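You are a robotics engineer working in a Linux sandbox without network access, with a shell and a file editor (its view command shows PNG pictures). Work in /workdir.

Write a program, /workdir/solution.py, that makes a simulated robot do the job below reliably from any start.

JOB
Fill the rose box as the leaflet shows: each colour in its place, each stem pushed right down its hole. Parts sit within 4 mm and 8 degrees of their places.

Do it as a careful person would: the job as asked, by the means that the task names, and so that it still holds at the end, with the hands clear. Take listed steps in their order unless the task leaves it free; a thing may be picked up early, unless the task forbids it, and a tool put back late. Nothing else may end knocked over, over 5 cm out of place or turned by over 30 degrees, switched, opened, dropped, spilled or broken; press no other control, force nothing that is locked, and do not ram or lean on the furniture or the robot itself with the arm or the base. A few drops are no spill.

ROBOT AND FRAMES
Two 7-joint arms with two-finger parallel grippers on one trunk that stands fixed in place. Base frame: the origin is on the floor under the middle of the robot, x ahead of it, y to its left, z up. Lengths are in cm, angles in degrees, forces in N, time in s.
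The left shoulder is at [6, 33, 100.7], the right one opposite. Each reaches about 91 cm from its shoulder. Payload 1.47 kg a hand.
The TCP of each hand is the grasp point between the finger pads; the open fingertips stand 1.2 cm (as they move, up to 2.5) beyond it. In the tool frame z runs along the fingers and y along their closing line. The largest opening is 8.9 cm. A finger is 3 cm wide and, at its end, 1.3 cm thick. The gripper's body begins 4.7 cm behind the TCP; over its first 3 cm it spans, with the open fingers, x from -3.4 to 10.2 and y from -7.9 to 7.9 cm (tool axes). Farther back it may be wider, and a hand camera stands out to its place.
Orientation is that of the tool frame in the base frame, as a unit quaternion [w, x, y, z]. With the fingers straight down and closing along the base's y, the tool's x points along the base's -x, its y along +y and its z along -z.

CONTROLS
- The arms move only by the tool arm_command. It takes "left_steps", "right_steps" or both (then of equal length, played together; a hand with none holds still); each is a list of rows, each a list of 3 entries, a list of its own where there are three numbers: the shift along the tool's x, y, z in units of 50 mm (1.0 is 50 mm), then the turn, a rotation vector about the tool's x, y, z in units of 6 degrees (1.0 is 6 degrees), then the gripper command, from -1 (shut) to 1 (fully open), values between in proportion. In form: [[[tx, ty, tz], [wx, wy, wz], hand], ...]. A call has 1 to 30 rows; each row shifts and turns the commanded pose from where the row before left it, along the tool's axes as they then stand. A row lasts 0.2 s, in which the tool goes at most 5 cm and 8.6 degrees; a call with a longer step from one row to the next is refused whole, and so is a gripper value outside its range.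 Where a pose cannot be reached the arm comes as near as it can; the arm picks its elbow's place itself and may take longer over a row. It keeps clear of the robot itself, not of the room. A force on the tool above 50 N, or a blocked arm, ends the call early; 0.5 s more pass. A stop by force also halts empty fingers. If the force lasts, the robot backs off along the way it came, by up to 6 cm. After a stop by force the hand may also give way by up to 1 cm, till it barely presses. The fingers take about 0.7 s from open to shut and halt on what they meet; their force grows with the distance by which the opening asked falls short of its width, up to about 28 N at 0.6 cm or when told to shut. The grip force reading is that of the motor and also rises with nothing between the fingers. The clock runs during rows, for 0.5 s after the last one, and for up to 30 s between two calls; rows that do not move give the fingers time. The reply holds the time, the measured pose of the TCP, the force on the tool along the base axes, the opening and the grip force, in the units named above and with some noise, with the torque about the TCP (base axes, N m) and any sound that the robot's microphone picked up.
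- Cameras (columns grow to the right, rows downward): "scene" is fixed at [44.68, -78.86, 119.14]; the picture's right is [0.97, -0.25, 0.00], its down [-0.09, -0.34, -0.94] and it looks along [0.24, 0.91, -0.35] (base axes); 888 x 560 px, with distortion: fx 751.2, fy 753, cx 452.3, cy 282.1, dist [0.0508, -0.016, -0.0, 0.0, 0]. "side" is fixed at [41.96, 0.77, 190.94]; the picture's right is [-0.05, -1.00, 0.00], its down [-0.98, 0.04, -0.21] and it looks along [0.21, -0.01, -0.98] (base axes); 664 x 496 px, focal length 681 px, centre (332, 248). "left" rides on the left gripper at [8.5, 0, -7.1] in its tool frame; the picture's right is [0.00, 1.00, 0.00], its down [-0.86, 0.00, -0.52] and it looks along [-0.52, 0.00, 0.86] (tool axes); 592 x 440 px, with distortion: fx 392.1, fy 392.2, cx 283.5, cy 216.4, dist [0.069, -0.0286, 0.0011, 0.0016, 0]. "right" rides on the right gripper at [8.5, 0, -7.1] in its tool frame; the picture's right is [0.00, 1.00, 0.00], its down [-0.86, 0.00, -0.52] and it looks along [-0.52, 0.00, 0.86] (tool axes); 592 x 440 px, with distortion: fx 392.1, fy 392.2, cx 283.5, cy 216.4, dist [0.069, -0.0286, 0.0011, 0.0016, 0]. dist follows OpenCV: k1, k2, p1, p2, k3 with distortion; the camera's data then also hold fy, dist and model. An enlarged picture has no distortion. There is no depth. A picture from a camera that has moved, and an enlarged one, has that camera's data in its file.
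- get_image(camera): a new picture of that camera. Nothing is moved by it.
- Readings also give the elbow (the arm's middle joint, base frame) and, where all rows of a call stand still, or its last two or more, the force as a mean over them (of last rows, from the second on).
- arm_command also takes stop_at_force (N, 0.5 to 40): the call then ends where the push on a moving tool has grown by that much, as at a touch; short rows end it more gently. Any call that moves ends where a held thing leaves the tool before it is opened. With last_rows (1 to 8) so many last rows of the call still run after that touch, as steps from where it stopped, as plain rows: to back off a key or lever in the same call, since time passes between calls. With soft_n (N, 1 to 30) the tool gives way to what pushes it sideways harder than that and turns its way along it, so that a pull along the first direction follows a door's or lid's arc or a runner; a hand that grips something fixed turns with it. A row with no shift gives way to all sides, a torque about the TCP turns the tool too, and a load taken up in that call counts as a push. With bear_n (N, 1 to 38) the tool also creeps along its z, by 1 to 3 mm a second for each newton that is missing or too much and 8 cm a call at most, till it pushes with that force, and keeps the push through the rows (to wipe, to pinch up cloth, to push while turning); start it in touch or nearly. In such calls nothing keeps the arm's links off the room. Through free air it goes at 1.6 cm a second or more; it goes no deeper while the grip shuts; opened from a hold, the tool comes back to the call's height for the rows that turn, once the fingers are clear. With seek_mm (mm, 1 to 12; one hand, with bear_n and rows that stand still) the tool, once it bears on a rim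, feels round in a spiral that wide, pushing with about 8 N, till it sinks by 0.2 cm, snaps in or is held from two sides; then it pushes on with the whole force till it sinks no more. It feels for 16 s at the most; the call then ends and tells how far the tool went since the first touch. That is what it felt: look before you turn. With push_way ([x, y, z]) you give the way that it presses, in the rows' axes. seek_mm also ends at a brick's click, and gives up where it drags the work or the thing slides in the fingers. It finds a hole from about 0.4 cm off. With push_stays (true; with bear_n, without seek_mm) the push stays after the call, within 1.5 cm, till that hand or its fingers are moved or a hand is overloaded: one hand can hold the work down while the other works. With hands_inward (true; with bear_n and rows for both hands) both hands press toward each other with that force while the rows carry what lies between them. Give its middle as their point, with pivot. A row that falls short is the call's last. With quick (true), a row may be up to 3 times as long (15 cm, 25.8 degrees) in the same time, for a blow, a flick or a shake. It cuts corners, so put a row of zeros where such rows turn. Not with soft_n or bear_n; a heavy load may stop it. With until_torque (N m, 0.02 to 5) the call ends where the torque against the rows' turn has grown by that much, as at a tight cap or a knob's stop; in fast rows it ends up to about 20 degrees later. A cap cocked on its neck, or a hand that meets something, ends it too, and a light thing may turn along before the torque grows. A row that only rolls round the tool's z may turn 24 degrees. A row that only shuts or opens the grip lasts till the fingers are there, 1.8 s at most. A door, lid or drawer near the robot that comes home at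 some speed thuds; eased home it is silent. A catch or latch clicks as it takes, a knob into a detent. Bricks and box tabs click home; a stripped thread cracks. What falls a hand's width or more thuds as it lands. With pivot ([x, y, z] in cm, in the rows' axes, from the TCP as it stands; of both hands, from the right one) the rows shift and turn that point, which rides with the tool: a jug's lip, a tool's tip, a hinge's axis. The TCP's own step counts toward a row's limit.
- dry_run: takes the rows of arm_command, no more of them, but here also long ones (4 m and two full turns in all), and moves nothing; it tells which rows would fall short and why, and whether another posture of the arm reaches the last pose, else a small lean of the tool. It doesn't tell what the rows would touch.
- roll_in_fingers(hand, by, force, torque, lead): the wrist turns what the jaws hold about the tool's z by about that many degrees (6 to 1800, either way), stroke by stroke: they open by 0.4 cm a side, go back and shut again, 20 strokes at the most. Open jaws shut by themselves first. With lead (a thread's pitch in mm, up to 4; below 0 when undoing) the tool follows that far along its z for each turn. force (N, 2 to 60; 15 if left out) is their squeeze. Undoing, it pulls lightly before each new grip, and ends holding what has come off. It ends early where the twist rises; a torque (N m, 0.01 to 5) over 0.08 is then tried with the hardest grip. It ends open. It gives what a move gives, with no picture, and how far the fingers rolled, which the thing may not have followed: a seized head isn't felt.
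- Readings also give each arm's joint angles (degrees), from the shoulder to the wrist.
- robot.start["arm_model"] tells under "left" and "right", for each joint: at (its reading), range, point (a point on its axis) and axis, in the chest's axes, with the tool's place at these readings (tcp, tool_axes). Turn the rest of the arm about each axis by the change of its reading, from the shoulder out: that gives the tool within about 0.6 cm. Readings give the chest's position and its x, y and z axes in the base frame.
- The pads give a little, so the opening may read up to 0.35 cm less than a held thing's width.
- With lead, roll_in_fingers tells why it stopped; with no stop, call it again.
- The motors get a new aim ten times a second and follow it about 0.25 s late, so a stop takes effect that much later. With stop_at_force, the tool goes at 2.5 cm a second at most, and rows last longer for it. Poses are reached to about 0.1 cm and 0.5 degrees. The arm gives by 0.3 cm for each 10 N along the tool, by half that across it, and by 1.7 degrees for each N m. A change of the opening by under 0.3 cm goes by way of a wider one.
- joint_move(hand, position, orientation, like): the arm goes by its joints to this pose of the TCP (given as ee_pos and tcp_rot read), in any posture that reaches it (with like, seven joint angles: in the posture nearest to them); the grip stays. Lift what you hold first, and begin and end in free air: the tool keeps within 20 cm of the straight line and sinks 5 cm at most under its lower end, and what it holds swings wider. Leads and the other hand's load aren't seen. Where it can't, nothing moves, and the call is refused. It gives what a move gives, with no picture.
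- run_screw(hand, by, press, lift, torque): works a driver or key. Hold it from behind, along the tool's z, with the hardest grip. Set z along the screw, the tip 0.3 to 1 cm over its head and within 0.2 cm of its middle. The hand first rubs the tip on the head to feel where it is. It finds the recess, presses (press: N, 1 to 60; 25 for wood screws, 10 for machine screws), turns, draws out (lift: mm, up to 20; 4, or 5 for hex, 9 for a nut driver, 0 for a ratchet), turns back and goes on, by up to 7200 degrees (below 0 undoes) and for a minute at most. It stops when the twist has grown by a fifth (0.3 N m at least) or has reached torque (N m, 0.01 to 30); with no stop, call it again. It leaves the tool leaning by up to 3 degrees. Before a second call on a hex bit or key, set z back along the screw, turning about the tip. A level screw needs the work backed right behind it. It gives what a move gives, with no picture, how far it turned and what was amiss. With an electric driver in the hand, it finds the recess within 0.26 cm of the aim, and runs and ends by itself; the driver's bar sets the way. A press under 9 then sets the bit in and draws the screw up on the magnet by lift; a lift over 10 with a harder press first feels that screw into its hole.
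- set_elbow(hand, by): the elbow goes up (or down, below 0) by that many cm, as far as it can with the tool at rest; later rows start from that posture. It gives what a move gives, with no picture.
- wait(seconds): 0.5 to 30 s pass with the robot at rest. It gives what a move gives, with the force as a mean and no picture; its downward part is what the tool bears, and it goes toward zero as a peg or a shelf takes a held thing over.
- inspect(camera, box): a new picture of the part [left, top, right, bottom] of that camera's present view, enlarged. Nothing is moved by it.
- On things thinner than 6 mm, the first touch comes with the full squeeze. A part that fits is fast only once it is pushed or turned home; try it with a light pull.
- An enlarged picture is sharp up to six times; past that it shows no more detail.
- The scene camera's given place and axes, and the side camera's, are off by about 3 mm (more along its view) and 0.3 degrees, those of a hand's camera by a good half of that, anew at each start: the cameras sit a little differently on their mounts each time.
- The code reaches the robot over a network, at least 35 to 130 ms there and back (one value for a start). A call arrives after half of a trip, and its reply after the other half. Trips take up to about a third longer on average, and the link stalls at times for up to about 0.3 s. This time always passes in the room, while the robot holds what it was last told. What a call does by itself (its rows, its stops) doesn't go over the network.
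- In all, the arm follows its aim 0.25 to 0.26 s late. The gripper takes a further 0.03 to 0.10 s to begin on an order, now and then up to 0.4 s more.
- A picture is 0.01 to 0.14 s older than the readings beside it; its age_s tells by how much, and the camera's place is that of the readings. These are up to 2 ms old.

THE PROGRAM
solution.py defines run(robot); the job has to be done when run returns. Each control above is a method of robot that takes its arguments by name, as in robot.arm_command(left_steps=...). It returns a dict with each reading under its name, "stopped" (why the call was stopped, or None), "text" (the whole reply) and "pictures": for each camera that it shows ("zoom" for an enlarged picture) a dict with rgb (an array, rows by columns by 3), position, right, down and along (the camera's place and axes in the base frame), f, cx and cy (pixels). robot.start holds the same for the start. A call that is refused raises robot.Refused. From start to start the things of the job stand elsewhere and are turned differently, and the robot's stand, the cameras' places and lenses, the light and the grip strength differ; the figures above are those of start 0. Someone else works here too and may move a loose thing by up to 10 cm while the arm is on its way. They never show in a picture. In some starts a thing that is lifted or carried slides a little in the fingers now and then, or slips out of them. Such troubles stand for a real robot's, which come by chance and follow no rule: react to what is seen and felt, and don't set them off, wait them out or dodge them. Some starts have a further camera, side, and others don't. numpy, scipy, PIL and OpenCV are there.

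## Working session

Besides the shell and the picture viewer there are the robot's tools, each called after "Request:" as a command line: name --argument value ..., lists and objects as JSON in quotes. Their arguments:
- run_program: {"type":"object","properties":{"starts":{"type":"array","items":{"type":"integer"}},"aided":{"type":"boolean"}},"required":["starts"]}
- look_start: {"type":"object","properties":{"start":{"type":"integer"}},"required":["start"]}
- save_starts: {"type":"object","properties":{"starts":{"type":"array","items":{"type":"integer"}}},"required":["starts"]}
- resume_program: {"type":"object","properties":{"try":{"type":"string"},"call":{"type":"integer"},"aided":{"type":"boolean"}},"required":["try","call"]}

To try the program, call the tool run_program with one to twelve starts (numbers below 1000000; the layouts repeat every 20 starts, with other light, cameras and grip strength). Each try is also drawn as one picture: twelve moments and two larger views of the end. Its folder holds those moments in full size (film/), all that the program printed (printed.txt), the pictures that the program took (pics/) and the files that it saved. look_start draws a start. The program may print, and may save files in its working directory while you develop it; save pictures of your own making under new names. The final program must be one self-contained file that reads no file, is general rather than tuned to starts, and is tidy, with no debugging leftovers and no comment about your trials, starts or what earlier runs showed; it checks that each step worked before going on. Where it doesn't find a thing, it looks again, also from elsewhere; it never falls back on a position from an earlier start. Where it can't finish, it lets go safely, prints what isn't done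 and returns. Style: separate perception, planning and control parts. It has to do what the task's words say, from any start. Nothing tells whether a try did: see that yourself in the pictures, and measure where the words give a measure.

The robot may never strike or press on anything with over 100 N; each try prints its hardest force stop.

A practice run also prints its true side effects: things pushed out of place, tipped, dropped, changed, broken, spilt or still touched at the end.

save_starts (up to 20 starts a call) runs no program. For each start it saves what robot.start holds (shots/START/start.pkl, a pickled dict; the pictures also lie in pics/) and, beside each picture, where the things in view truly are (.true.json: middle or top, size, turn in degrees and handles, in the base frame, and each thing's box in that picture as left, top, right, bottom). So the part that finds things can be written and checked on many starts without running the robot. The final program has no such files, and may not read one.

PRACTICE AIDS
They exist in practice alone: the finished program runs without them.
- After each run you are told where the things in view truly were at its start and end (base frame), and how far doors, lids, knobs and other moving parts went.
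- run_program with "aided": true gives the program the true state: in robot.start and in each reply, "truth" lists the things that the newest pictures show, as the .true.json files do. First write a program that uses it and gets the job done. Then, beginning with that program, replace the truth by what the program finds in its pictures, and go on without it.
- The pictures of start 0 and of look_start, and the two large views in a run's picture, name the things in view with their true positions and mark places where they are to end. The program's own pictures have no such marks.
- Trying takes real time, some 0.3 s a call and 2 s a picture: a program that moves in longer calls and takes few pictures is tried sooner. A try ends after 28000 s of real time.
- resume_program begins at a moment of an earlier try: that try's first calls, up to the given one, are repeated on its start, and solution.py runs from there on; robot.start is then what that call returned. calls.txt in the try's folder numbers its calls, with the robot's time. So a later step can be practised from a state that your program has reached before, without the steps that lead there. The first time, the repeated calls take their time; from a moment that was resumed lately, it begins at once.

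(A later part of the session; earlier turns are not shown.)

```bash
cd /workdir; cat src/a_head.py src/i_arm.py; cat dev.py x9.py x3.py
```

```text
"""Fill the rose box as its leaflet shows.

Each hand takes the roses from the stand on its own side. While one hand holds a rose over
its hole, the camera of the other looks on from the side, so that the stem is measured in two
views just before it goes in. A rose that gets away is looked for, picked up where it lies
and set into its hole.

The parts are, in this order: dimensions, geometry, perception, planning and control.
Lengths are in cm and in the base frame, angles in degrees, forces in N.
"""
from collections import Counter
from copy import copy
from dataclasses import dataclass, field
from functools import cached_property
from itertools import product

import cv2
import numpy as np
from scipy.optimize import least_squares
from scipy.spatial.transform import Rotation

# --------------------------------------------------------------------------------------------
# Dimensions of the kit
# --------------------------------------------------------------------------------------------

ROWS, COLUMNS = 2, 4            # holes are numbered as the leaflet reads: far row first
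PITCH = 6.4
BOX_HALF = np.array([7.0, 13.4])
FOAM_HALF = BOX_HALF - 0.3
STAND_HALF = np.array([5.6, 5.4])
GAP = 4.9                       # between the box and a stand
RIM_HEIGHT = 0.8                # heights are measured from the foam's top
STAND_HEIGHT = -0.8
STAND_TIP_HEIGHT = -5.8
BOARD_HEIGHT = -6.2
TABLE_HEIGHT = -7.0

ROSE_LENGTH = 9.0
STEM_LENGTH = 5.0
STEM_RADIUS = 0.25
HEAD_RADIUS = 2.25
HEAD_MIDDLE = 7.5               # from the stem's tip
LEANING_SAG = 0.9               # a rose that leans against a stand has its head so much lower

UP = np.array([0.0, 0.0, 1.0])
SIDES = {"left": 1, "right": -1}


# --------------------------------------------------------------------------------------------
# Geometry
# --------------------------------------------------------------------------------------------

def unit(vector):
    vector = np.asarray(vector, float)
    return vector / np.maximum(np.linalg.norm(vector, axis=-1, keepdims=True), 1e-9)


def heading(degrees):
    return np.array([np.cos(np.radians(degrees)), np.sin(np.radians(degrees)), 0.0])


def turn(axis, degrees):
    return Rotation.from_rotvec(unit(axis) * np.radians(degrees)).as_matrix()


def turn_between(start, end):
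    """The shortest rotation that takes one direction to another."""
    return Rotation.align_vectors([end], [start])[0].as_matrix()


def angle_between(a, b):
    return np.degrees(np.arccos(np.clip(unit(a) @ unit(b), -1, 1)))


def level_distance(a, b):
    return np.linalg.norm((np.asarray(a) - b)[..., :2], axis=-1)


def at_height(point, z):
    return np.array([point[0], point[1], z])


def ramp(value, zero, one):
    return np.clip((value - zero) / (one - zero), 0, 1)


def circle(count):
    angles = np.arange(count) * 2 * np.pi / count
    return np.stack([np.cos(angles), np.sin(angles)], axis=-1)


def level_grid(middle, half, step):
    """Level points round a middle, as an array indexed by x and y."""
    offsets = np.arange(-round(half / step), round(half / step) + 1) * step
    return middle + np.stack(np.meshgrid(offsets, offsets, [0.0], indexing="ij"), -1)[:, :, 0]


@dataclass
class Pose:
    position: np.ndarray
    rotation: np.ndarray

    def raised(self, height):
        return Pose(self.position + height * UP, self.rotation)

    def at_height(self, z):
        return Pose(at_height(self.position, z), self.rotation)

    def backed(self, distance):
        return Pose(self.position - distance * self.rotation[:, 2], self.rotation)

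    def to_room(self, stem):
        return Stem(self.rotation @ stem.tip + self.position, self.rotation @ stem.axis)

    def to_tool(self, stem):
        return Stem((stem.tip - self.position) @ self.rotation, stem.axis @ self.rotation)


@dataclass
class Box:
    middle: np.ndarray          # of the foam's top
    yaw: float

    @property
    def foam_z(self):
        return self.middle[2]

    @property
    def holes(self):
        steps = [((ROWS - 1) / 2 - row, (COLUMNS - 1) / 2 - column, 0)
                 for row, column in product(range(ROWS), range(COLUMNS))]
        return self.middle + PITCH * np.array(steps) @ turn(UP, self.yaw).T

    @property
    def seats(self):
        """The middles of the heads once their stems are home."""
        return self.holes + (HEAD_MIDDLE - STEM_LENGTH) * UP

    def local(self, points):
        return (points - self.middle) @ turn(UP, self.yaw)

    def covers(self, points, half=BOX_HALF):
        return (np.abs(self.local(points)[..., :2]) <= half).all(axis=-1)


@dataclass
class Head:
    middle: np.ndarray
    colour: str


@dataclass
class Stem:
    tip: np.ndarray
    axis: np.ndarray            # from the tip to the head

    def point(self, length):
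        return self.tip + np.multiply.outer(length, self.axis)




# --------------------------------------------------------------------------------------------
# Control: one arm
# --------------------------------------------------------------------------------------------

ROW_SHIFT, ROW_TURN, MOST_ROWS = 5.0, 6.0, 30
TOUCH_FORCE, PUSH_FORCE = 5, 12


class Arm:
    """An arm with its gripper and camera. aim is the pose that its next rows start from."""

    def __init__(self, robot, hand):
        self.robot, self.hand, self.side = robot, hand, SIDES[hand]
        self.mount, self.white = np.zeros(6), None
        self.grip = 1.0
        self.held = None        # the stem of the gripped rose, in the tool's frame
        self.refuge = None      # the pose in which that rose can be put down again
        self._read(robot.start)
        self.aim = self.pose

    def _read(self, reply):
        rotation = Rotation.from_quat(np.roll(reply[f"{self.hand}_tcp_rot"], -1)).as_matrix()
        self.pose = Pose(np.array(reply[f"{self.hand}_ee_pos"], float), rotation)
        self.force = np.array(reply[f"{self.hand}_ft_force"], float)
        self.opening = reply[f"{self.hand}_opening"]
        self.stopped = bool(reply.get("stopped"))

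    def _call(self, control, **arguments):
        try:
            self._read(control(**arguments))
        except self.robot.Refused:
            self.stopped = True

    def _play(self, rows, **options):
        self._call(self.robot.arm_command, **{f"{self.hand}_steps": rows}, **options)

    def _still(self):
        return [[[0, 0, 0], [0, 0, 0], self.grip]]

    def _rows(self, goal, step):
        shift = goal.position - self.aim.position
        spin = Rotation.from_matrix(self.aim.rotation.T @ goal.rotation).as_rotvec(degrees=True)
        count = int(max(np.linalg.norm(shift) / step, np.linalg.norm(spin) / 8)) + 1
        turned = Rotation.from_rotvec(np.outer(np.arange(count) / count, spin), degrees=True)
        shifts = turned.inv().apply(shift @ self.aim.rotation) / count / ROW_SHIFT
        return [[row.tolist(), (spin / count / ROW_TURN).tolist(), self.grip] for row in shifts]

    def move(self, goal, step=4.0, force=None):
        """Go straight to a pose, gently and only up to a force if given. True if it got there."""
        distance = np.linalg.norm(goal.position - self.aim.position)
        rows = self._rows(goal, 0.5 if force else step) + self._still()
        for first in range(0, len(rows), MOST_ROWS):
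            self._play(rows[first:first + MOST_ROWS], **({"stop_at_force": force} if force else {}))
            if self.stopped:
                break
        error = self.pose.position - goal.position
        if self.stopped or np.linalg.norm(error) > 1.5:
            self.aim = self.pose
            return False
        # Each move lands with its own scatter, so only a share of the error is taken as drift.
        share = 0 if np.linalg.norm(self.force) > 2 else 0.45 if distance < 5 else 0.15
        self.aim = Pose(goal.position + share * error, goal.rotation)
        return True

    def swing(self, goal):
        """Go to a pose by the joints, if need be by the resting pose. True if it got there."""
        return self._swing(goal) or self._swing(rest_pose(self.side)) and self._swing(goal)

    def _swing(self, goal):
        quaternion = np.roll(Rotation.from_matrix(goal.rotation).as_quat(), 1)
        self._call(self.robot.joint_move, hand=self.hand, position=goal.position.tolist(),
                   orientation=quaternion.tolist(), like=posture(self.side, goal))
        self.aim = self.pose if self.stopped else goal
        return not self.stopped

    def feel_for_hole(self):
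        """Circle with the held stem's tip on what it touches, till it sinks into a hole."""
        self._play(self._still(), bear_n=TOUCH_FORCE, seek_mm=8,
                   push_way=(-UP @ self.aim.rotation).tolist())
        self.aim = self.pose

    def rise(self, z):
        if self.aim.position[2] < z:
            self.move(self.aim.at_height(z), step=2)

    def retire(self):
        """Go up and then to the resting pose, out of the other arm's way."""
        rest = rest_pose(self.side)
        if np.linalg.norm(self.aim.position - rest.position) > 1:
            self.rise(rest.position[2] - 3)
            if not self._swing(rest):
                self.move(rest)

    def set_opening(self, width, wait=True):
        self.grip = float(np.clip(2 * width / WIDEST - 1, -1, 1))
        if wait:
            self._play(self._still())

    def take(self, stem, refuge):
        """Shut the fingers on a rose; they open again if what they meet has the wrong width."""
        before = self.opening
        self.set_opening(0)
        self.held, self.refuge = self.pose.to_tool(stem), refuge
        width = 2 * (HEAD_RADIUS if before > 2 * HEAD_RADIUS else STEM_RADIUS)
        if not self.holds or abs(self.opening - width) > 1:
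            self.set_opening(before)

    @property
    def holds(self):
        return self.grip == -1 and self.opening > 0.1

    @property
    def stem(self):
        return self.pose.to_room(self.held)

    def look(self):
        picture = self.robot.get_image(camera=self.hand)["pictures"][self.hand]
        return View(picture, self.mount, self.white)

    def look_from(self, pose):
        self.move(pose)
        return self.look()

    def look_closely(self, point):
        """An enlarged view round a point; the whole view if the point is at or past its edge."""
        view = self.look()
        size = np.array(view.rgb.shape[1::-1])
        middle = view.project(point)
        if not np.all((0 < middle) & (middle < size)):
            return view
        corner = np.clip(middle - size / 6, 0, size * 2 / 3)
        box = np.r_[corner, corner + size / 3].astype(int).tolist()
        return View(self.robot.inspect(camera=self.hand, box=box)["pictures"]["zoom"],
                    self.mount, self.white)


# ===================== development harness =====================
import pickle as _pk, traceback as _tb, time as _time
_LOG=[]; _F=None; _S={'n':0,'truth':None}
def _p(*a): print(*a,file=_F,flush=True)
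def _fmt(x):
    if isinstance(x,View): return 'View#%s'%x.picture.get('_n')
    if isinstance(x,Arm): return x.hand
    if isinstance(x,(Job,Scout,Scene)): return ''
    if isinstance(x,(list,tuple)): return '['+' '.join(_fmt(i) for i in x)+']'
    if isinstance(x,Head): return f'{x.colour}{np.round(x.middle,2)}'
    if isinstance(x,Box): return f'Box{np.round(x.middle,2)}/{x.yaw:.1f}'
    if isinstance(x,Stem): return f'Stem{np.round(x.tip,2)}{np.round(np.degrees(x.axis[:2]),1)}z{x.axis[2]:.2f}'
    if isinstance(x,Pose): return f'Pose{np.round(x.position,2)}'
    if isinstance(x,dict): return str({k:_fmt(v) for k,v in x.items()})
    if isinstance(x,np.ndarray): return str(np.round(x,2))
    if isinstance(x,float): return '%.2f'%x
    return str(x)
def _wrapf(name):
    if name not in globals(): return
    f=globals()[name]
    def g(*a,**k):
        r=f(*a,**k); _p('   ~',name,_fmt(a[:1]),'->',_fmt(r)); return r
    globals()[name]=g
def _wrapm(cls,name):
    if not hasattr(cls,name): return
    f=getattr(cls,name)
    def g(self,*a,**k):
        _p('>',name,_fmt(a))
        try: r=f(self,*a,**k)
        except Exception as e: _p('<!',name,repr(e)); raise
        if r is not None and _fmt(r): _p('<',name,_fmt(r))
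        return r
    setattr(cls,name,g)
class _Proxy:
    def __init__(s,r): s._r=r; s.start=r.start; s.Refused=r.Refused
    def __getattr__(s,name):
        f=getattr(s._r,name)
        def g(**k):
            drop='_before' in globals() and _before(s._r,name,k)
            _S['n']+=1
            n=_S['n']
            try: r=f(**k)
            except s.Refused as e: _p(n,'REFUSED',name,e); raise
            if drop: r=f(**{drop:[[[0,0,0],[0,0,0],-1]]}); _p('DROPPED')
            if r.get('truth'): _S['truth']=r['truth']
            if name in('get_image','inspect'):
                for p in r['pictures'].values(): p['_n']=n
                a=_S['job'].arms[SIDES[k['camera']]]; sc=_S['job'].scene
                _LOG.append(dict(n=n,hand=k['camera'],zoom=name=='inspect',mount=a.mount,white=a.white,pose=(a.pose.position,a.pose.rotation),box=sc and (sc.box.middle,sc.box.yaw),truth=r.get('truth')))
                if r.get('truth') and name=='get_image':
                    t=[t for t in r['truth'] if t['name'].endswith('rose') and t['tilt']>4]
                    if t: _p('   T',n,[(t['name'][0],t['centre'],t['yaw'],t['tilt']) for t in t])
            elif name=='dry_run': _p(n,'dry_run',r['text'][:300].replace('\n',' '))
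            else:
                h=k.get('hand') or ('left' if 'left_steps' in k else 'right')
                snd=[l for l in r['text'].split('\n') if 'sound' in l.lower() or 'heard' in l.lower() or 'thud' in l or 'click' in l]
                st=r.get('stopped'); st=st and ('FORCE' if 'as much as' in st else st[:150])
                _p(n,h[0],name[:5],r['clock'],r[h+'_ee_pos'],'F',r[h+'_ft_force'],'op',r[h+'_opening'],r[h+'_finger_force'],'j',r[h+'_joint angles'] if name=='joint_move' else r[h+'_joint angles'][6],st or '',*snd)
            return r
        return g
_hip=head_in_place
def head_in_place(view,stem,hole):
    a,b=(np.median(view.sample(view.tones,p)[:,0]) for p in(round_points(view, stem.point(HEAD_MIDDLE - 1.7), 0.35 * DISC),round_points(view, hole, 1.4 * circle(12))))
    r=_hip(view,stem,hole); _p('   HIP %.2f %.2f %.2f'%(a-b,a,b),r); return r
_run=run
def run(robot):
    global _F
    _F=open('log.txt','w'); np.set_printoptions(precision=2,suppress=True,linewidth=200)
    for n in 'fit_box find_box foam_height calibrate find_heads read_leaflet measure_stem head_spin find_fallen seated_head laying_pose'.split(): _wrapf(n)
    for n in 'survey search_box search_leaflet choose_rose count_all look_for_fallen search_lost'.split(): _wrapm(Scout,n)
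    for n in 'pick bring_over follow_box sight_stem insert let_go fill push_home recover push_out pick_fallen bring_closer hand_over free_hands put_down'.split(): _wrapm(Job,n)
    _wrapm(Scene,'carry_height')
    init=Scout.__init__
    def init2(self,r): init(self,r); _S['job']=self
    Scout.__init__=init2
    try: _run(_Proxy(robot))
    except Exception: _p(_tb.format_exc()); print(_tb.format_exc()[-600:])
    finally: _pk.dump(_LOG,open('log.pkl','wb'))

# roses deliberately left leaning in the gap
_D={'rng':None,'todo':{1,0,2}}
_bring=Job.bring_over
def _bring2(self,arm,number):
    if _D['rng'] is None: _D['rng']=np.random.default_rng(int(abs(arm.robot.start['left_ee_pos'][0])*1000)+SEED)
    if number in _D['todo']:
        _D['todo'].discard(number); r=_D['rng']; b=self.scene.box
        self.lift(arm,CARRY_HEIGHT)
        way=r.choice([1,1,-1]); x=r.uniform(-3,3)
        tip=b.middle+turn(UP,b.yaw)@[x,arm.side*(15.85-way*1.0),CARRY_HEIGHT]
        p=upright_pose(arm.held,pointing(-arm.side*90+b.yaw,15),tip)
        rot=turn(heading(b.yaw),-arm.side*way*7)@p.rotation
        p=Pose(tip-rot@arm.held.tip,rot); self.carry(arm,p)
        self.carry(arm,p.raised(-CARRY_HEIGHT+BOARD_HEIGHT+1.2),force=4)
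        arm.set_opening(6); arm.rise(98); arm.set_opening(0); _p('DROPPED'); print('drop',number+1,round(x,1),way); self.check_hold(arm)
    _bring(self,arm,number)
Job.bring_over=_bring2
def _all(self):
    for number in (1,0,2):
        if not self.fill(number): break
        self.scene.open_holes.remove(number)
Job.fill_all=_all
SEED=0; ATTEMPTS=5

# deliberate drops while lifting, carrying or hovering
_D={'rng':None,'todo':None,'mode':None}
_bring=Job.bring_over
def _bring2(self,arm,number):
    if _D['rng'] is None:
        _D['rng']=np.random.default_rng(int(abs(arm.robot.start['left_ee_pos'][0])*1000+arm.robot.start['pictures']['left']['f']*10)+SEED)
        _D['todo']=set(_D['rng'].choice(8,NDROP,replace=False))
    _D['mode']=_D['rng'].choice(['carry','carry','carry','lift','hover']) if number in _D['todo'] else None
    if _D['mode']: print('drop',number+1,_D['mode'])
    _D['todo'].discard(number)
    _bring(self,arm,number)
    if _D['mode']=='hover':
        _D['mode']=None
        arm.set_opening(5.8); arm.set_opening(0); _p('DROPPED'); self.check_hold(arm)
Job.bring_over=_bring2
def _before(robot,name,k):
    if name!='arm_command' or _D['mode'] not in('carry','lift'): return
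    key='left_steps' if 'left_steps' in k else 'right_steps'
    rows=k[key]
    level=np.hypot(*(_S['job'].arms[SIDES[key[:-6]]].aim.rotation@rows[0][0])[:2])>.2
    if rows[0][2]!=-1 or len(rows)<3 or level!=(_D['mode']=='carry'): return
    r=_D['rng'].integers(0,len(rows)-1) if level else len(rows)-_D['rng'].integers(1,3)
    for row in rows[r:]: row[2]=0.3
    del rows[r+3:]
    _D['mode']=None
    return key
SEED=11; NDROP=2
```

```bash
cd /workdir; cat src/b_view.py src/c_box.py src/d_heads.py src/e_leaflet.py src/f_stem.py src/g_spin.py src/g_tfallen.py
```

```text
# --------------------------------------------------------------------------------------------
# Perception: pictures
# --------------------------------------------------------------------------------------------

class View:
    """A picture with its camera model and colour maps that do not depend on the light.

    mount is the camera's own offset (cm) and rotation (radians) from its stated place.
    """

    def __init__(self, picture, mount=np.zeros(6), white=None):
        self.picture = picture
        self.rgb = np.asarray(picture["rgb"])
        stated = Rotation.from_matrix([picture["right"], picture["down"], picture["along"]])
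        self.position = picture["position"] + mount[:3] @ stated.as_matrix()
        self.axes = (Rotation.from_rotvec(mount[3:]) * stated).as_matrix()
        self.focal = np.array([picture["f"], picture.get("fy", picture["f"])], float)
        self.centre = np.array([picture["cx"], picture["cy"]], float) - 0.5
        self.distortion = np.array(picture.get("dist", np.zeros(5)), float)
        self._white = white

    def project(self, points):
        local = (np.asarray(points) - self.position) @ self.axes.T
        depth = np.where(local[..., 2] > 1, local[..., 2], np.nan)
        x, y = local[..., 0] / depth, local[..., 1] / depth
        k1, k2, p1, p2, k3 = self.distortion
        r2 = np.minimum(x * x + y * y, 1.5)
        gain = 1 + r2 * (k1 + r2 * (k2 + r2 * k3))
        bent = np.stack([x * gain + 2 * p1 * x * y + p2 * (r2 + 2 * x * x),
                         y * gain + 2 * p2 * x * y + p1 * (r2 + 2 * y * y)], axis=-1)
        return bent * self.focal + self.centre

    def rays(self, pixels):
        flat = (np.reshape(pixels, (-1, 1, 2)) - self.centre) / self.focal
        straight = cv2.undistortPoints(flat, np.eye(3), self.distortion)[:, 0]
        return unit(np.c_[straight, np.ones(len(straight))] @ self.axes)

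    def on_level(self, pixels, z):
        if not len(pixels):
            return np.zeros((0, 3))
        rays = self.rays(pixels)
        return self.position + rays * (z - self.position[2]) / rays[:, 2:]

    def across(self, points):
        """Two directions square to the line of sight at each point."""
        sight = unit(points - self.position)
        right = unit(np.cross(self.axes[1], sight))
        return right, np.cross(sight, right)

    def sample(self, image, points):
        """The image's values at points of the room; NaN outside the picture."""
        return read_pixels(image, self.project(points))

    @cached_property
    def white(self):
        """The colour of the bright, neutral things in view, unless it was given."""
        if self._white is not None:
            return self._white
        colours = cv2.blur(self.rgb, (4, 4))[::4, ::4].reshape(-1, 3) + 1.0
        tint = np.log(colours[:, 0] * colours[:, 2] / colours[:, 1] ** 2)
        plain = colours[(colours.min(1) > 0.6 * colours.max(1)) & (np.abs(tint) < 0.15)]
        if len(plain) < 100:
            return np.full(3, colours.mean())
        bright = plain[plain.sum(1) > 0.7 * np.percentile(plain.sum(1), 90)]
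        unclipped = bright[bright.max(1) < 252]
        return np.median(unclipped if len(unclipped) > 50 else bright, axis=0)

    @cached_property
    def balanced(self):
        smooth = cv2.GaussianBlur(self.rgb.astype(np.float32), (0, 0), 0.8)
        return ((smooth + 1.5) / self.white).astype(np.float32)

    @cached_property
    def tones(self):
        return tones_of(self.balanced)

    @cached_property
    def light(self):
        return np.ascontiguousarray(self.tones[..., 2])

    @cached_property
    def leaf(self):
        """How much each pixel has the deep green of a stem, from 0 to 1."""
        return ramp(self.tones[..., 0], -0.4, -1.2).astype(np.float32)

    @cached_property
    def foam(self):
        magenta, warmth, light = np.moveaxis(self.tones, -1, 0)
        return ((magenta < -0.33) & (np.abs(warmth) < 0.3) & (light > -1.8)).astype(np.float32)


def tones_of(balanced):
    """Magenta against green, red against blue, and lightness, each as a logarithm."""
    red, green, blue = np.moveaxis(np.log(balanced), -1, 0)
    return np.stack([red + blue - 2 * green, red - blue, np.max([red, green, blue], axis=0)], -1)


def read_pixels(image, pixels):
    flat = np.nan_to_num(np.reshape(pixels, (1, -1, 2)), nan=-9).astype(np.float32)
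    parts = [cv2.remap(image, flat[:, start:start + 30000], None, cv2.INTER_LINEAR,
                       borderMode=cv2.BORDER_CONSTANT, borderValue=[np.nan] * 4)
             for start in range(0, flat.shape[1], 30000)]
    return np.concatenate(parts, axis=1).reshape(np.shape(pixels)[:-1] + image.shape[2:])


def seen_mean(values, axis=-1):
    """The mean of the values that are not NaN; zero where there is none."""
    return np.nansum(values, axis) / np.maximum(np.isfinite(values).sum(axis), 1)


# --------------------------------------------------------------------------------------------
# Perception: the box and the cameras' mounts
# --------------------------------------------------------------------------------------------

def find_holes(view):
    """The pixels of the empty holes: dark spots in a brass ring on the foam."""
    size = int(view.focal[0] * 0.09) | 1
    depth = cv2.morphologyEx(view.light, cv2.MORPH_BLACKHAT, np.ones((size, size), np.uint8))
    count, labels, stats, _ = cv2.connectedComponentsWithStats((depth > 0.7).astype(np.uint8))
    holes = []
    for label in range(1, count):
        left, top, width, height, area = stats[label]
        if area < 4 or max(width, height) > size:
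            continue
        spot = np.argwhere(labels[top:top + height, left:left + width] == label)[:, ::-1]
        spot += (left, top)
        weights = depth[spot[:, 1], spot[:, 0]] - 0.7
        middle = np.average(spot, axis=0, weights=np.minimum(weights, 0.5))
        spread, directions = np.linalg.eigh(np.cov(spot.T, bias=True) + np.eye(2) / 12)
        if area < 0.85 * 4 * np.pi * np.sqrt(spread.prod()):
            continue
        outline = (circle(24) * 2 * np.sqrt(spread)) @ directions.T
        magenta, warmth, shine = read_pixels(view.tones, middle + 1.9 * outline).T
        around = read_pixels(view.foam, middle + 4.2 * outline)
        yellow = (warmth > 0.25) & (magenta < 0.1) & (shine > -1.2)
        brass = np.mean(yellow | (shine > 0.1)) > 0.7 and yellow.mean() > 0.2
        if brass and seen_mean(around) > 0.5:
            holes.append(middle)
    return np.reshape(holes, (-1, 2))


def foam_height(view):
    """The height at which the holes in view lie one pitch apart."""
    points = view.on_level(find_holes(view), view.position[2] - 1)
    if len(points) < 5:
        return None
    gaps = np.sort(np.linalg.norm(points[:, None] - points, axis=-1), axis=1)[:, 1]
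    return view.position[2] - PITCH / np.median(gaps)


def match_holes(view, box, within):
    """The numbers of the box's holes that are seen near their places, and their pixels."""
    pixels = find_holes(view)
    gaps = level_distance(view.on_level(pixels, box.foam_z)[:, None], box.holes)
    close = gaps.min(axis=1) < within
    return gaps.argmin(axis=1)[close], pixels[close]


def fit_box(view, box, within=1.2):
    """The box shifted and turned on to the holes in view, or None if it isn't there."""
    numbers, pixels = match_holes(view, box, within)
    if not len(numbers) or len(numbers) < len(find_holes(view)) - 1:
        return None
    seen = view.on_level(pixels, box.foam_z)
    trust = (15 / np.linalg.norm(seen - view.position, axis=1, keepdims=True)) ** 2

    def shifted(change):
        return Box(box.middle + [*change[:2], 0], box.yaw + change[2])

    def misfit(change):
        return np.r_[((shifted(change).holes[numbers] - seen) * trust).ravel(), 0.02 * change[2]]

    fitted = shifted(least_squares(misfit, np.zeros(3)).x)
    if level_distance(fitted.holes[numbers], seen).max() > 0.5:
        return None
    points, foam = foam_round(view, seen[0])
    beyond = foam & ~fitted.covers(points, BOX_HALF + 0.5)
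    return fitted if beyond.sum() < 0.03 * foam.sum() else None


def anchored(view, box, number):
    """The view shifted so that it shows a hole exactly in its place; None if it isn't seen."""
    numbers, pixels = match_holes(view, box, 0.8)
    if number not in numbers:
        return None
    shifted = copy(view)
    seen = view.on_level(pixels[numbers == number], box.foam_z)[0]
    shifted.position = view.position + box.holes[number] - seen
    return shifted


def foam_round(view, hole, step=0.25):
    """A level grid round a hole, and which of its points show the foam that the hole is in."""
    points = level_grid(hole, 2 * BOX_HALF[1], step)
    green = (view.sample(view.foam, points) > 0.5).astype(np.uint8)
    _, labels = cv2.connectedComponents(cv2.morphologyEx(green, cv2.MORPH_OPEN, np.ones((7, 7))))
    beside = labels[(level_distance(points, hole) < 2.5) & (labels > 0)]
    return points, labels == (np.bincount(beside).argmax() if len(beside) else -1)


def find_box(view, z):
    """The box, wherever it stands in a view of most of it that shows an empty hole."""
    seen = view.on_level(find_holes(view), z)
    if not len(seen):
        return None
    hole = seen[level_distance(seen, view.position).argmin()]
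    points, foam = foam_round(view, hole)
    foam_points = points[foam][::3]
    if len(foam_points) < 100:
        return None
    candidates = []
    for yaw in np.arange(-90, 90, 1.0):
        for offset in Box(np.zeros(3), yaw).holes:
            box = Box(hole - offset, yaw)
            hits = np.mean(level_distance(seen[:, None], box.holes).min(axis=1) < 0.6)
            candidates.append((box.covers(foam_points, FOAM_HALF).mean() + 0.2 * hits, box))
    candidates.sort(key=lambda candidate: -candidate[0])
    best_score, best = candidates[0]
    rival = next(score for score, box in candidates if level_distance(box.middle, best.middle) > 3)
    return fit_box(view, best) if best_score - rival > 0.03 else None


def calibrate(views, box):
    """The box and each hand camera's mount that explain the holes in all views together.

    views is a list of (hand, view), taken with the cameras at their stated places.
    """
    sightings = [(hand, view.picture, *match_holes(view, box, 1.2)) for hand, view in views]
    scales = np.tile([0.17] * 3 + [0.003] * 3, len(SIDES))

    def unpack(values):
        return Box(values[:3], values[3]), dict(zip(SIDES, (values[4:] * scales).reshape(-1, 6)))

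    def misfit(values):
        trial, mounts = unpack(values)
        errors = [View(picture, mounts[hand]).project(trial.holes[numbers]) - pixels
                  for hand, picture, numbers, pixels in sightings]
        return np.r_[np.concatenate(errors).ravel() / 0.3, values[4:]]

    fit = least_squares(misfit, np.r_[box.middle, box.yaw, 0 * scales], loss="soft_l1")
    return unpack(fit.x)


# --------------------------------------------------------------------------------------------
# Perception: the roses' heads
# --------------------------------------------------------------------------------------------

DISC = np.concatenate([radius * circle(round(7 * radius + 2)) for radius in (0.4, 0.9, 1.4, 1.8)])
OUTER_PETALS = np.concatenate([radius * circle(16) for radius in (0.8, 1.3, 1.6, 1.9)])


def round_points(view, middles, offsets):
    """Points at offsets from each middle, as the camera sees a ball there."""
    right, down = view.across(middles)
    return (middles[..., None, :] + offsets[:, :1] * right[..., None, :]
            + offsets[:, 1:] * down[..., None, :])


def petal_map(view, darkest):
    """How much each pixel looks like a petal of any colour, from 0 to 1."""
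    magenta, warmth, light = np.moveaxis(view.tones, -1, 0)
    coloured = ramp(magenta, 0.15, 0.4) * ramp(warmth, 0.0, 0.2)
    pale = (ramp(light, -0.4, -0.7) * ramp(light, darkest, darkest + 0.4)
            * ramp(magenta, -0.75, -0.5) * ramp(warmth, -0.12, 0.0) * ramp(warmth, 0.65, 0.5))
    return np.maximum(coloured, pale).astype(np.float32)


def head_scores(view, petals, middles):
    """How well a head fits at each middle: petals within its outline, something else beyond."""
    filled = np.nan_to_num(view.sample(petals, round_points(view, middles, OUTER_PETALS))).mean(-1)
    scores = np.zeros(filled.shape)
    likely = filled > 0.5
    if likely.any():
        inner, outer = (view.sample(view.tones,
                                    round_points(view, middles[likely], radius * circle(36)))
                        for radius in (HEAD_RADIUS - 0.45, HEAD_RADIUS + 0.25))
        change = np.linalg.norm((inner - outer) * [2.5, 2, 1], axis=-1)
        scores[likely] = filled[likely] * np.nan_to_num(ramp(change, 0.2, 0.6), nan=0.5).mean(-1)
    return scores


def centre_head(view, petals, middle):
    """The middle moved, on its level, to the centre of the head's outline."""
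    radii = np.arange(HEAD_RADIUS - 0.7, HEAD_RADIUS + 0.6, 0.04)
    spokes = circle(60)
    for _ in range(2):
        points = round_points(view, middle, (spokes[:, None] * radii[:, None]).reshape(-1, 2))
        points = points.reshape(len(spokes), len(radii), 3)
        tones, petal = view.sample(view.tones, points), view.sample(petals, points)
        steps = np.linalg.norm((tones[:, 4:] - tones[:, :-4]) * [1.5, 2, 1], axis=-1)
        steps = np.nan_to_num(steps * (0.3 + np.maximum(petal[:, :-4] - petal[:, 4:], 0)))
        edges = radii[2:-2][steps.argmax(axis=1)]
        clear = np.minimum(steps.max(axis=1) / 0.5, 1)

        def misfit(values):
            return clear * (edges - spokes @ values[:2] - values[2])

        fit = least_squares(lambda values: np.r_[misfit(values), values[2] - HEAD_RADIUS + 0.1],
                            [0, 0, HEAD_RADIUS], loss="cauchy", f_scale=0.15)
        centre = round_points(view, middle, fit.x[None, :2])
        middle = view.on_level(view.project(centre), middle[2])[0]
    return middle


def colour_at(view, middle):
    colours = view.sample(view.balanced, round_points(view, middle, 0.9 * DISC))
    magenta, warmth, _ = tones_of(seen_mean(colours, axis=0) + 1e-6)
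    return "white" if magenta < 0.18 else "red" if warmth > 0.93 else "pink"


def find_heads(view, around, reach, expected=False):
    """The heads on the level of a point and within reach of it, the clearest first.

    A head that is expected there may be less clear, and darker in the hand's shadow.
    """
    least, darkest = (0.5, -2.9) if expected else (0.68, -2.45)
    petals = petal_map(view, darkest)
    middles = level_grid(around, reach, 0.3).reshape(-1, 3)
    scores = head_scores(view, petals, middles)
    heads = []
    while scores.max() > least:
        middle = centre_head(view, petals, middles[scores.argmax()])
        heads.append(Head(middle, colour_at(view, middle)))
        scores[level_distance(middles, middles[scores.argmax()]) < 1.8 * HEAD_RADIUS] = 0
    return heads


def seated_head(view, box, number):
    """The head of the rose that is down in a hole; None if the hole shows no such rose."""
    seat = box.seats[number]
    heads = find_heads(view, seat, 0.3, expected=True)
    if heads and level_distance(heads[0].middle, seat) < 0.6:
        return Head(seat, heads[0].colour)
    return None


# --------------------------------------------------------------------------------------------
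# Perception: the leaflet
# --------------------------------------------------------------------------------------------

def green_panels(view):
    """The corners of each green quadrangle: upper left, upper right, lower right, lower left."""
    green = (view.tones[..., 0] < -0.3).astype(np.uint8)
    for contour in cv2.findContours(green, cv2.RETR_EXTERNAL, cv2.CHAIN_APPROX_SIMPLE)[0]:
        hull = cv2.convexHull(contour)
        corners = cv2.approxPolyDP(hull, 0.03 * cv2.arcLength(hull, True), True)[:, 0]
        if len(corners) == 4 and cv2.contourArea(hull) > 1500:
            rays = view.rays(corners)
            by_bearing = np.argsort(-np.arctan2(rays[:, 1], rays[:, 0]))
            left, right = (pair[np.argsort(-rays[pair, 2])] for pair in by_bearing.reshape(2, 2))
            yield corners[[left[0], right[0], right[1], left[1]]]


def read_panel(view, corners):
    """The colours of the roses if this panel shows the filled box from above, else None."""
    outline = FOAM_HALF * [[1, 1], [1, -1], [-1, -1], [-1, 1]]
    warp = cv2.getPerspectiveTransform(np.float32(outline), np.float32(corners))

    def colours_at(points):
        return read_pixels(view.balanced, cv2.perspectiveTransform(points[None], warp)[0])

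    paper = np.nanpercentile(colours_at(np.concatenate(
        [np.linspace(a, b, 20) for a, b in zip(outline * 1.2, np.roll(outline * 1.2, 1, 0))])),
        70, axis=0)
    pattern = []
    for hole in Box(np.zeros(3), 0).holes[:, :2]:
        drawn = colours_at(hole + 0.9 * DISC) / paper
        between = colours_at(hole + 0.55 * PITCH * circle(8)[1::2]) / paper
        if not (np.mean(tones_of(drawn)[:, 0] > -0.25) > 0.85
                and np.mean(tones_of(between)[:, 0] < -0.25) > 0.7):
            return None
        magenta, warmth, _ = tones_of(drawn.mean(axis=0))
        reddish = warmth - magenta / 3 > 0.21
        pattern.append("red" if reddish else "pink" if magenta > 0.18 else "white")
    return pattern


def read_leaflet(view):
    """The colour that belongs in each hole, or None if the plan isn't wholly in view."""
    patterns = (read_panel(view, corners) for corners in green_panels(view))
    return next((pattern for pattern in patterns if pattern), None)


# --------------------------------------------------------------------------------------------
# Perception: a rose in the hand
# --------------------------------------------------------------------------------------------

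def trace_stem(view, guess, step=0.05):
    """The stem near a guess as it appears in one view, at the guess's distance; or None."""
    side = unit(np.cross(guess.axis, guess.point(STEM_LENGTH / 2) - view.position))
    lengths, offsets = np.arange(-3, STEM_LENGTH + 2, step), np.arange(-3, 3, step)
    run = round(0.65 * STEM_LENGTH / step)
    beside = round(1.8 * STEM_RADIUS / step)

    def strip(slope):
        across = offsets + slope * (lengths[:, None] - STEM_LENGTH / 2)
        points = guess.point(lengths)[:, None] + across[..., None] * side
        green = np.nan_to_num(view.sample(view.leaf, points))
        level = cv2.blur(green, (5, 3))
        ridge = level - np.maximum(np.roll(level, beside, 1), np.roll(level, -beside, 1))
        return points, green, np.clip(ridge, 0, 0.5)

    def strength(slope):
        return cv2.blur(strip(slope)[2], (1, run), borderType=cv2.BORDER_CONSTANT)

    slope = max(np.arange(-0.6, 0.61, 0.04), key=lambda slope: strength(slope).max())
    points, green, ridge = strip(slope)
    strengths = strength(slope)[:, beside:-beside]
    if strengths.max() < 0.22:
        return None
    row, column = np.add(np.unravel_index(strengths.argmax(), strengths.shape), (0, beside))
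    on_stem = np.minimum(ridge[:, column] - 0.1, 4 * (green[:, column] - 0.5))
    first = row - np.cumsum(on_stem[row::-1]).argmax()
    last = row + np.cumsum(on_stem[row:]).argmax()
    rows = np.arange(first + round(0.5 / step), last)
    rows = rows[on_stem[rows] > 0]
    if len(rows) * step < 1:
        return None
    edges = np.gradient(green, axis=1)[rows, column - beside:column + beside + 1]
    rising, falling = (np.maximum(sign * edges, 1e-6) ** 2 for sign in (1, -1))
    places = np.arange(-beside, beside + 1) * step
    middles = (rising @ places / rising.sum(axis=1) + falling @ places / falling.sum(axis=1)) / 2
    line = least_squares(lambda line: np.polyval(line, rows - row) - middles, [0, 0],
                         loss="cauchy", f_scale=0.02, x_scale=[0.01, 1]).x
    tip, top = (points[end, column] + np.polyval(line, end - row) * side for end in (first, last))
    return Stem(tip - 0.15 * unit(top - tip), unit(top - tip))


def measure_stem(near_view, side_view, guess):
    """The stem where the planes in which two cameras see it meet; None if either misses it."""
    traces = [trace_stem(view, guess) for view in (near_view, side_view)]
    if not all(traces):
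        return None
    normals = [unit(np.cross(trace.axis, trace.tip - view.position))
               for trace, view in zip(traces, (near_view, side_view))]
    axis, sight = np.cross(*normals), traces[0].tip - near_view.position
    if min(abs(axis @ guess.axis), abs(unit(sight) @ normals[1])) < 0.15:
        return None
    distance = (side_view.position - near_view.position) @ normals[1] / (sight @ normals[1])
    stem = Stem(near_view.position + distance * sight, unit(axis * (axis @ guess.axis)))
    return stem if np.linalg.norm(stem.tip - guess.tip) < 5 else None


def head_in_place(view, stem, hole):
    """Whether a held head shows where it should. The foam does, once it has ridden up."""
    petals = round_points(view, stem.point(HEAD_MIDDLE - 1.7), 0.35 * DISC)
    foam = round_points(view, hole, 1.4 * circle(12))
    head_tone, foam_tone = (np.median(view.sample(view.tones, points)[:, 0])
                            for points in (petals, foam))
    return not head_tone < foam_tone + 0.15


def head_spin(earlier, stem, later):
    """How far a held head has turned about its stem between two views from its own hand.

    stem is where the rose stood in the earlier view. Without a clear match it is zero.
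    """
    front = unit(np.cross(np.cross(stem.axis, earlier.position - stem.tip), stem.axis))
    spins, heights = np.arange(-65, 66), np.arange(-1.8, 1.6, 0.04)
    outward = Rotation.from_rotvec(np.outer(np.radians(spins), stem.axis)).apply(front)
    radii = np.sqrt(HEAD_RADIUS ** 2 - 0.5 * heights ** 2) - 0.15
    pixels = earlier.project(stem.point(HEAD_MIDDLE + heights)[:, None]
                             + radii[:, None, None] * outward)

    def petal_edges(view):
        shade = np.nan_to_num(read_pixels(view.light, pixels))
        fine, coarse = (cv2.GaussianBlur(shade, (0, 0), blur) for blur in (1, 4))
        return np.tanh(8 * (fine - coarse))

    margin = 30
    matches = cv2.matchTemplate(petal_edges(later), petal_edges(earlier)[20:-20, margin:-margin],
                                cv2.TM_CCOEFF_NORMED)
    return matches.max(axis=0).argmax() - margin if matches.max() > 0.4 else 0


# --------------------------------------------------------------------------------------------
# Perception: a rose that has fallen
# --------------------------------------------------------------------------------------------

def stem_cloud(views, low, high, random):
    """Points between two heights that are green, and narrowly so, in two views or more."""
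    narrow = [cv2.morphologyEx(view.leaf * (view.light > -3), cv2.MORPH_TOPHAT, np.ones((31, 31)))
              for view in views]
    cloud = [np.zeros((0, 3))]
    for view, green in zip(views, narrow):
        solid = cv2.morphologyEx((green > 0.4).astype(np.uint8), cv2.MORPH_OPEN, np.ones((3, 3)))
        pixels = random.permutation(np.argwhere(solid)[:, ::-1])[:1500]
        points = np.concatenate([view.on_level(pixels, z) for z in np.arange(low, high, 0.25)])
        if len(points):
            votes = sum(other.sample(image, points) > 0.4 for other, image in zip(views, narrow))
            cloud.append(points[votes >= 2])
    return np.concatenate(cloud)


def rose_scores(view, stems, colour):
    """How well a view shows a rose along each of many stems; little where it is out of sight."""
    heads = stems.point(HEAD_MIDDLE)
    sides = unit(np.cross(stems.axis, heads - view.position))
    greens = np.clip(-view.tones[..., 0], 0, 1.3)

    def green(lengths, offset=0.0):
        points = stems.point(np.array(lengths)) + offset * sides
        sight = unit(points - view.position)
        hidden = ((np.linalg.norm(np.cross(heads - points, sight), axis=-1) < 0.85 * HEAD_RADIUS)
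                  & (np.sum((heads - points) * sight, axis=-1) < 0))
        return np.where(hidden, np.nan, view.sample(greens, points))

    lengths = np.linspace(0.4, STEM_LENGTH - 0.4, 12)
    inside = (green(lengths, -0.12) + green(lengths, 0.12)) / 2
    ridge = inside - np.fmax(green(lengths, -0.5), green(lengths, 0.5))
    stem = np.nan_to_num(ramp(ridge, 0.05, 0.55) * ramp(inside, 0.35, 0.65), nan=0.2).mean(axis=0)
    under_head = [STEM_LENGTH + 0.3, STEM_LENGTH + 0.6]
    calyx = np.minimum(green(under_head, -0.45), green(under_head, 0.45))
    calyx = np.nan_to_num(ramp(calyx, 0.45, 0.9), nan=0.4).mean(axis=0)
    past_tip = seen_mean(ramp(green([-0.3, -0.7]), 0.4, 1.2), axis=0)
    magenta = view.sample(view.tones, round_points(view, heads, 1.7 * circle(12)))[..., 0]
    petals = np.abs(magenta + 0.1) < 0.35 if colour == "white" else magenta > 0.15
    return stem * (0.4 + 0.3 * calyx + 0.3 * petals.mean(axis=-1) - 0.15 * past_tip)


def find_fallen(views, colour, box, standing, least):
    """The stem of a loose rose in sight of several views, apart from standing heads; or None."""
    random = np.random.default_rng(0)
    cloud = stem_cloud(views, box.foam_z + TABLE_HEIGHT, box.foam_z + ROSE_LENGTH + 2, random)
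    for head in standing:
        cloud = cloud[(level_distance(cloud, head) > HEAD_RADIUS) | (cloud[:, 2] > head[2])]
    if len(cloud) < 20:
        return None
    first, second = cloud[random.integers(len(cloud), size=(2, 400000))]
    spans = np.linalg.norm(second - first, axis=1)
    pairs = np.flatnonzero((1.5 < spans) & (spans < STEM_LENGTH))[:15000]
    if not len(pairs):
        return None
    axes = unit(second[pairs] - first[pairs])
    slack = random.uniform(0, STEM_LENGTH + 1 - spans[pairs])
    stems = Stem(first[pairs] - slack[:, None] * axes, axes)
    for spread in (0.4, 0.3, 0.2, 0.12, 0.08, 0.04, 0):
        scores = np.mean([rose_scores(view, stems, colour) for view in views], axis=0)
        best = np.repeat(np.argsort(-scores)[:30], 40)
        tips, tops = (stems.point(length)[best] + random.normal(0, spread / 2, (len(best), 3))
                      for length in (0, STEM_LENGTH))
        axes = unit(tops - tips)
        stems = Stem(tips + axes * random.normal(0, spread, (len(best), 1)), axes)
    return Stem(stems.tip[0], stems.axis[0]) if scores.max() > least else None
```

```bash
cd /workdir; cat rec.sh rec2.sh; cat x11.py; cat t41.py; cat t37.py; ./build.sh dev.py x9.py; (time python3 t37.py) 2>&1 | tail -20
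```

```text
#!/bin/bash
for d in runs/$1_*; do echo == $d; awk '/> recover/{c=1} /> choose_rose/{c=0} c' $d/log.txt | grep -v -E "fit_box|> look_for|< look_for|< search_lost|> search_lost|find_heads" | awk '/   T /{k=$0; sub(/   T [0-9]+ /,"",k); if(k==p) next; p=k} /> push_out/{s=1} /< push_out/{s=0} /arm_c|joint/{if(!s) next} {print}' | grep -v -E "measure_stem|> sight_stem|> insert|True|carry_height|bring_over|let_go|> pick_fallen|> hand_over|<! recover|free_hands" | sed 's/~ find_fallen \[\[View#\([0-9]*\)[^>]*>/ff \1/' | cut -c1-150; done
#!/bin/bash
for d in runs/$1_*; do echo == $d; grep -E "^   T |> fill|> pick |<! (pick|bring|insert|sight|hand|push)|DROPPED|measure_stem|< pick_fallen|< hand_over|< insert|> put_down|< fill|FORCE" $d/log.txt | awk '/   T /{k=$0; sub(/.*   T [0-9]+ /,"",k); if(k==p) next; p=k} {print}' | awk '/DROPPED/{c=1} /> fill/{c=0} c' | sed 's/~ measure_stem \[View#\([0-9]*\)\] ->/ms \1/; s/ op .* FORCE/ FORCE/' | cut -c1-130 | head -${2:-60}; done

def topple(job,arm,x,way):
    b=job.scene.box
    job.lift(arm,CARRY_HEIGHT)
    tip=b.middle+turn(UP,b.yaw)@[x,arm.side*15.85,CARRY_HEIGHT]
    p=upright_pose(arm.held,pointing(-arm.side*90+b.yaw,15),tip)
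    rot=turn(heading(b.yaw+90),way*14)@p.rotation
    p=Pose(tip-rot@arm.held.tip,rot); job.carry(arm,p)
    job.carry(arm,p.raised(-CARRY_HEIGHT+BOARD_HEIGHT+0.2),force=4)
    arm.set_opening(8); arm.rise(98)
def run(robot):
    np.set_printoptions(precision=2,suppress=True)
    arms = {side: Arm(robot, hand) for hand, side in SIDES.items()}
    job=Job(arms)
    for number,x,way in((1,-3,1),(2,3,-1)):
        arm=job.pick(job.scout.choose_rose(number),number); arms[-arm.side].retire(); topple(job,arm,x,way)
        def truth(tag):
            r=robot.get_image(camera=arm.hand); T=[(t['centre'],t['yaw'],t['tilt']) for t in r['truth'] if t['name'].endswith('rose') and t['tilt']>4 and t['centre'][1]*arm.side>0]
            print(tag,arm.pose.position,arm.force,arm.opening,T); return T
        T=truth('toppled')
        if not T or not 70<T[0][2]<100 or abs(T[0][0][0]-job.scene.box.middle[0])>8: arm.retire(); continue
        head=np.array(T[0][0])+[3*way,0,.37]; b=job.scene.box; l=b.local(head); l[1]=arm.side*15.85; head=b.middle+turn(UP,b.yaw)@l
        arm.rise(100); arm.set_opening(6)
        g=Pose(head+[0,0,2.3],pointing(-90*arm.side+b.yaw,-4))
        arm.move(g.at_height(100)); arm.move(g.raised(8))
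        print(arm.move(g.raised(-.5),force=3)); truth('down')
        arm.move(arm.aim.raised(.15))
        for w in (4.4,3.8,3.2,2.6):
            arm.set_opening(w); truth('w%.1f'%w)
            if arm.opening>w+.15: break
        arm.move(arm.aim.raised(3),step=.7); truth('up3')
        arm.move(arm.aim.raised(9),step=1.5); truth('up12')
        arm.set_opening(0); truth('shut')
        arm.move(arm.aim.raised(5),step=3); truth('up17')
        robot.get_image(camera='scene')
        arm.move(Pose(np.array([64,arm.side*42,100.]),arm.aim.rotation)); arm.move(arm.aim.at_height(79)); arm.set_opening(7); arm.retire()
from t31 import *
def code(s,sc):
    if plan_grips(setting_grips(s),s,sc): return 'S'
    s=settled(s,sc.box); g=plan_grips(lifting_grips(s,sc.box),s,sc)
    if not g: return '-'
    side,grip,_=g[0]; held=grip.to_tool(s); p=laying_pose(side,held,grip.rotation,sc)
    return 'c' if not p else 'C%d/%d'%(len(g),angle_between(grip.rotation[:,2],-UP))
for bx in(66,70.5):
  for k in(0,1,6,7):
    sc=scene_at(bx,k); sc.stock=sc.stock[:3] if k<2 else []
    sc.stock=[Head(np.array([bx+a,y,82.7]),'red') for a,y in([(4,19.95),(4,27.45),(-4,27.45)] if k<2 else [(4,27.45)][:7-k])]
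    row=[]
    for x in(-7.5,-5,-2,1,3,5,7.5):
        for h in(8,172):
            a=heading(h)*.99+UP*.12; row.append(code(Stem(np.array([bx+x,15.9,77.])-7.5*a,a),sc))
    print(bx,k,*row)
sc=scene_at(66,2); t=time.time()
for x,y in((52,0),(56,8),(76,-14),(77,5),(79,-5),(81,7),(84,-3)):
    print(x,y,[code(s,sc) for s in(lying(x,y,h,66) for h in range(0,360,60)) if free(s,sc)])
print(time.time()-t)
from t31 import *
def more(side,m,sc):
    p=grip_pose(side,np.array(m),sc); u=working_rotation(side,sc.box.yaw)
    o=p.position+hand_outline(6)@p.rotation.T
    return '%3d(%.1f,%.1f)'%(round(np.degrees(Rotation.from_matrix(p.rotation@u.T).magnitude())),sc.clearance(o,-np.inf),spare_reach(side,p))
for bx,yaw in((64.8,0),(70.5,-4),(70.5,4),(71.5,0)):
    box=Box(np.array([bx,0,81.]),yaw); R=turn(UP,yaw); sc=Scene(box,box)
    H=[Head(box.middle+R@[a,s*(23.7+b),1.7],'red') for s in(1,-1) for a in(4,-4) for b in(3.75,-3.75)]
    sc.stock=list(H); sc.note_stands(); out=[]
    for h in H:
        sc.stock=[o for o in H if o is not h]; out.append(more(sc.side_of(h.middle),h.middle,sc))
    print('stand',*out); out=[]
    for n in range(8):
        sc.open_holes=[n]; sc.stock=[]; out.append(more(sc.side_of(box.seats[n]),box.seats[n],sc))
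    print('seat ',*out)
    sc.open_holes=[0,2,3,4,5,6,7]; sc.stock=[H[0],H[1]]
    for y in(16.9,14.9):
        print('lean',y,*[more(1,box.middle+R@[x,y,.8],sc) for x in(-5,-3,-1,0,1,7,8)])
1729 solution.py
stand   0(1.5,13.6)   0(1.5,13.0)   0(1.9,21.5)   0(1.5,20.8)   0(1.5,13.6)   0(1.5,13.0)   0(1.9,21.5)   0(1.5,20.8)
seat    0(0.7,11.3)   0(1.1,9.0)   0(1.1,9.0)   0(0.7,11.3)   0(-1.7,17.3)   0(-1.7,14.8)   0(-1.7,14.8)   0(-1.7,17.3)
lean 16.9   0(-0.2,21.3)  10(-0.2,18.7)  60(-0.2,11.6)  60(-0.2,10.6)  60(-0.2,9.6)  10(-0.2,8.9)  10(-0.2,7.9)
lean 14.9  20(-0.2,19.3)  40(-0.2,15.4)  40(-0.2,13.5)  40(-0.2,12.5)  40(-0.2,11.5)  40(0.6,5.7)  40(0.6,4.7)
stand   0(1.5,5.7)   0(1.5,5.7)   0(1.9,13.6)   0(1.5,13.6)   0(1.5,10.1)   0(1.5,9.0)   0(1.9,18.0)   0(1.5,16.8)
seat    0(0.7,4.9)   0(1.1,3.3)   0(1.1,4.3)   0(0.7,6.8)   0(-1.7,11.1)   0(-1.7,9.3)   0(-1.7,9.9)   0(-1.7,12.7)
lean 16.9   0(-0.2,14.4)  10(-0.2,11.6)  60(-0.2,4.3)  60(-0.2,3.4)  60(-0.2,2.4)  10(-0.2,1.7)  10(-0.2,0.7)
lean 14.9  20(-0.2,12.5)  40(-0.2,8.4)  40(-0.2,6.5)  40(-0.2,5.5)  40(-0.2,4.5)   0(-1.0,2.3)   0(-1.0,1.3)
stand   0(1.5,10.1)   0(1.5,9.0)   0(1.9,18.0)   0(1.5,16.8)   0(1.5,5.7)   0(1.5,5.7)   0(1.9,13.6)   0(1.5,13.6)
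seat    0(0.7,6.8)   0(1.1,4.3)   0(1.1,3.3)   0(0.7,4.9)   0(-1.7,12.7)   0(-1.7,9.9)   0(-1.7,9.3)   0(-1.7,11.1)
lean 16.9   0(-0.2,17.0)  10(-0.2,14.5)  60(-0.2,7.6)  60(-0.2,6.6)  60(-0.2,5.6)  10(-0.2,4.8)  10(-0.2,3.9)
lean 14.9  20(-0.2,15.1)  40(-0.2,11.3)  40(-0.2,9.3)  40(-0.2,8.4)  40(-0.2,7.4)  40(0.6,1.6)  40(0.6,0.6)
stand   0(1.5,6.9)   0(1.5,6.4)   0(1.9,14.8)   0(1.5,14.2)   0(1.5,6.9)   0(1.5,6.4)   0(1.9,14.8)   0(1.5,14.2)
seat    0(0.7,4.9)   0(1.1,2.9)   0(1.1,2.9)   0(0.7,4.9)   0(-1.7,11.0)   0(-1.7,8.7)   0(-1.7,8.7)   0(-1.7,11.0)
lean 16.9   0(-0.2,14.8)  10(-0.2,12.1)  60(-0.2,5.0)  60(-0.2,4.0)  60(-0.2,3.0)  10(-0.2,2.3)  10(-0.2,1.3)
lean 14.9  20(-0.2,12.8)  40(-0.2,8.9)  40(-0.2,6.9)  40(-0.2,5.9)  40(-0.2,5.0)   0(-1.0,2.7)   0(-1.0,1.7)

real	0m2.903s
user	0m2.957s
sys	0m0.154s
```

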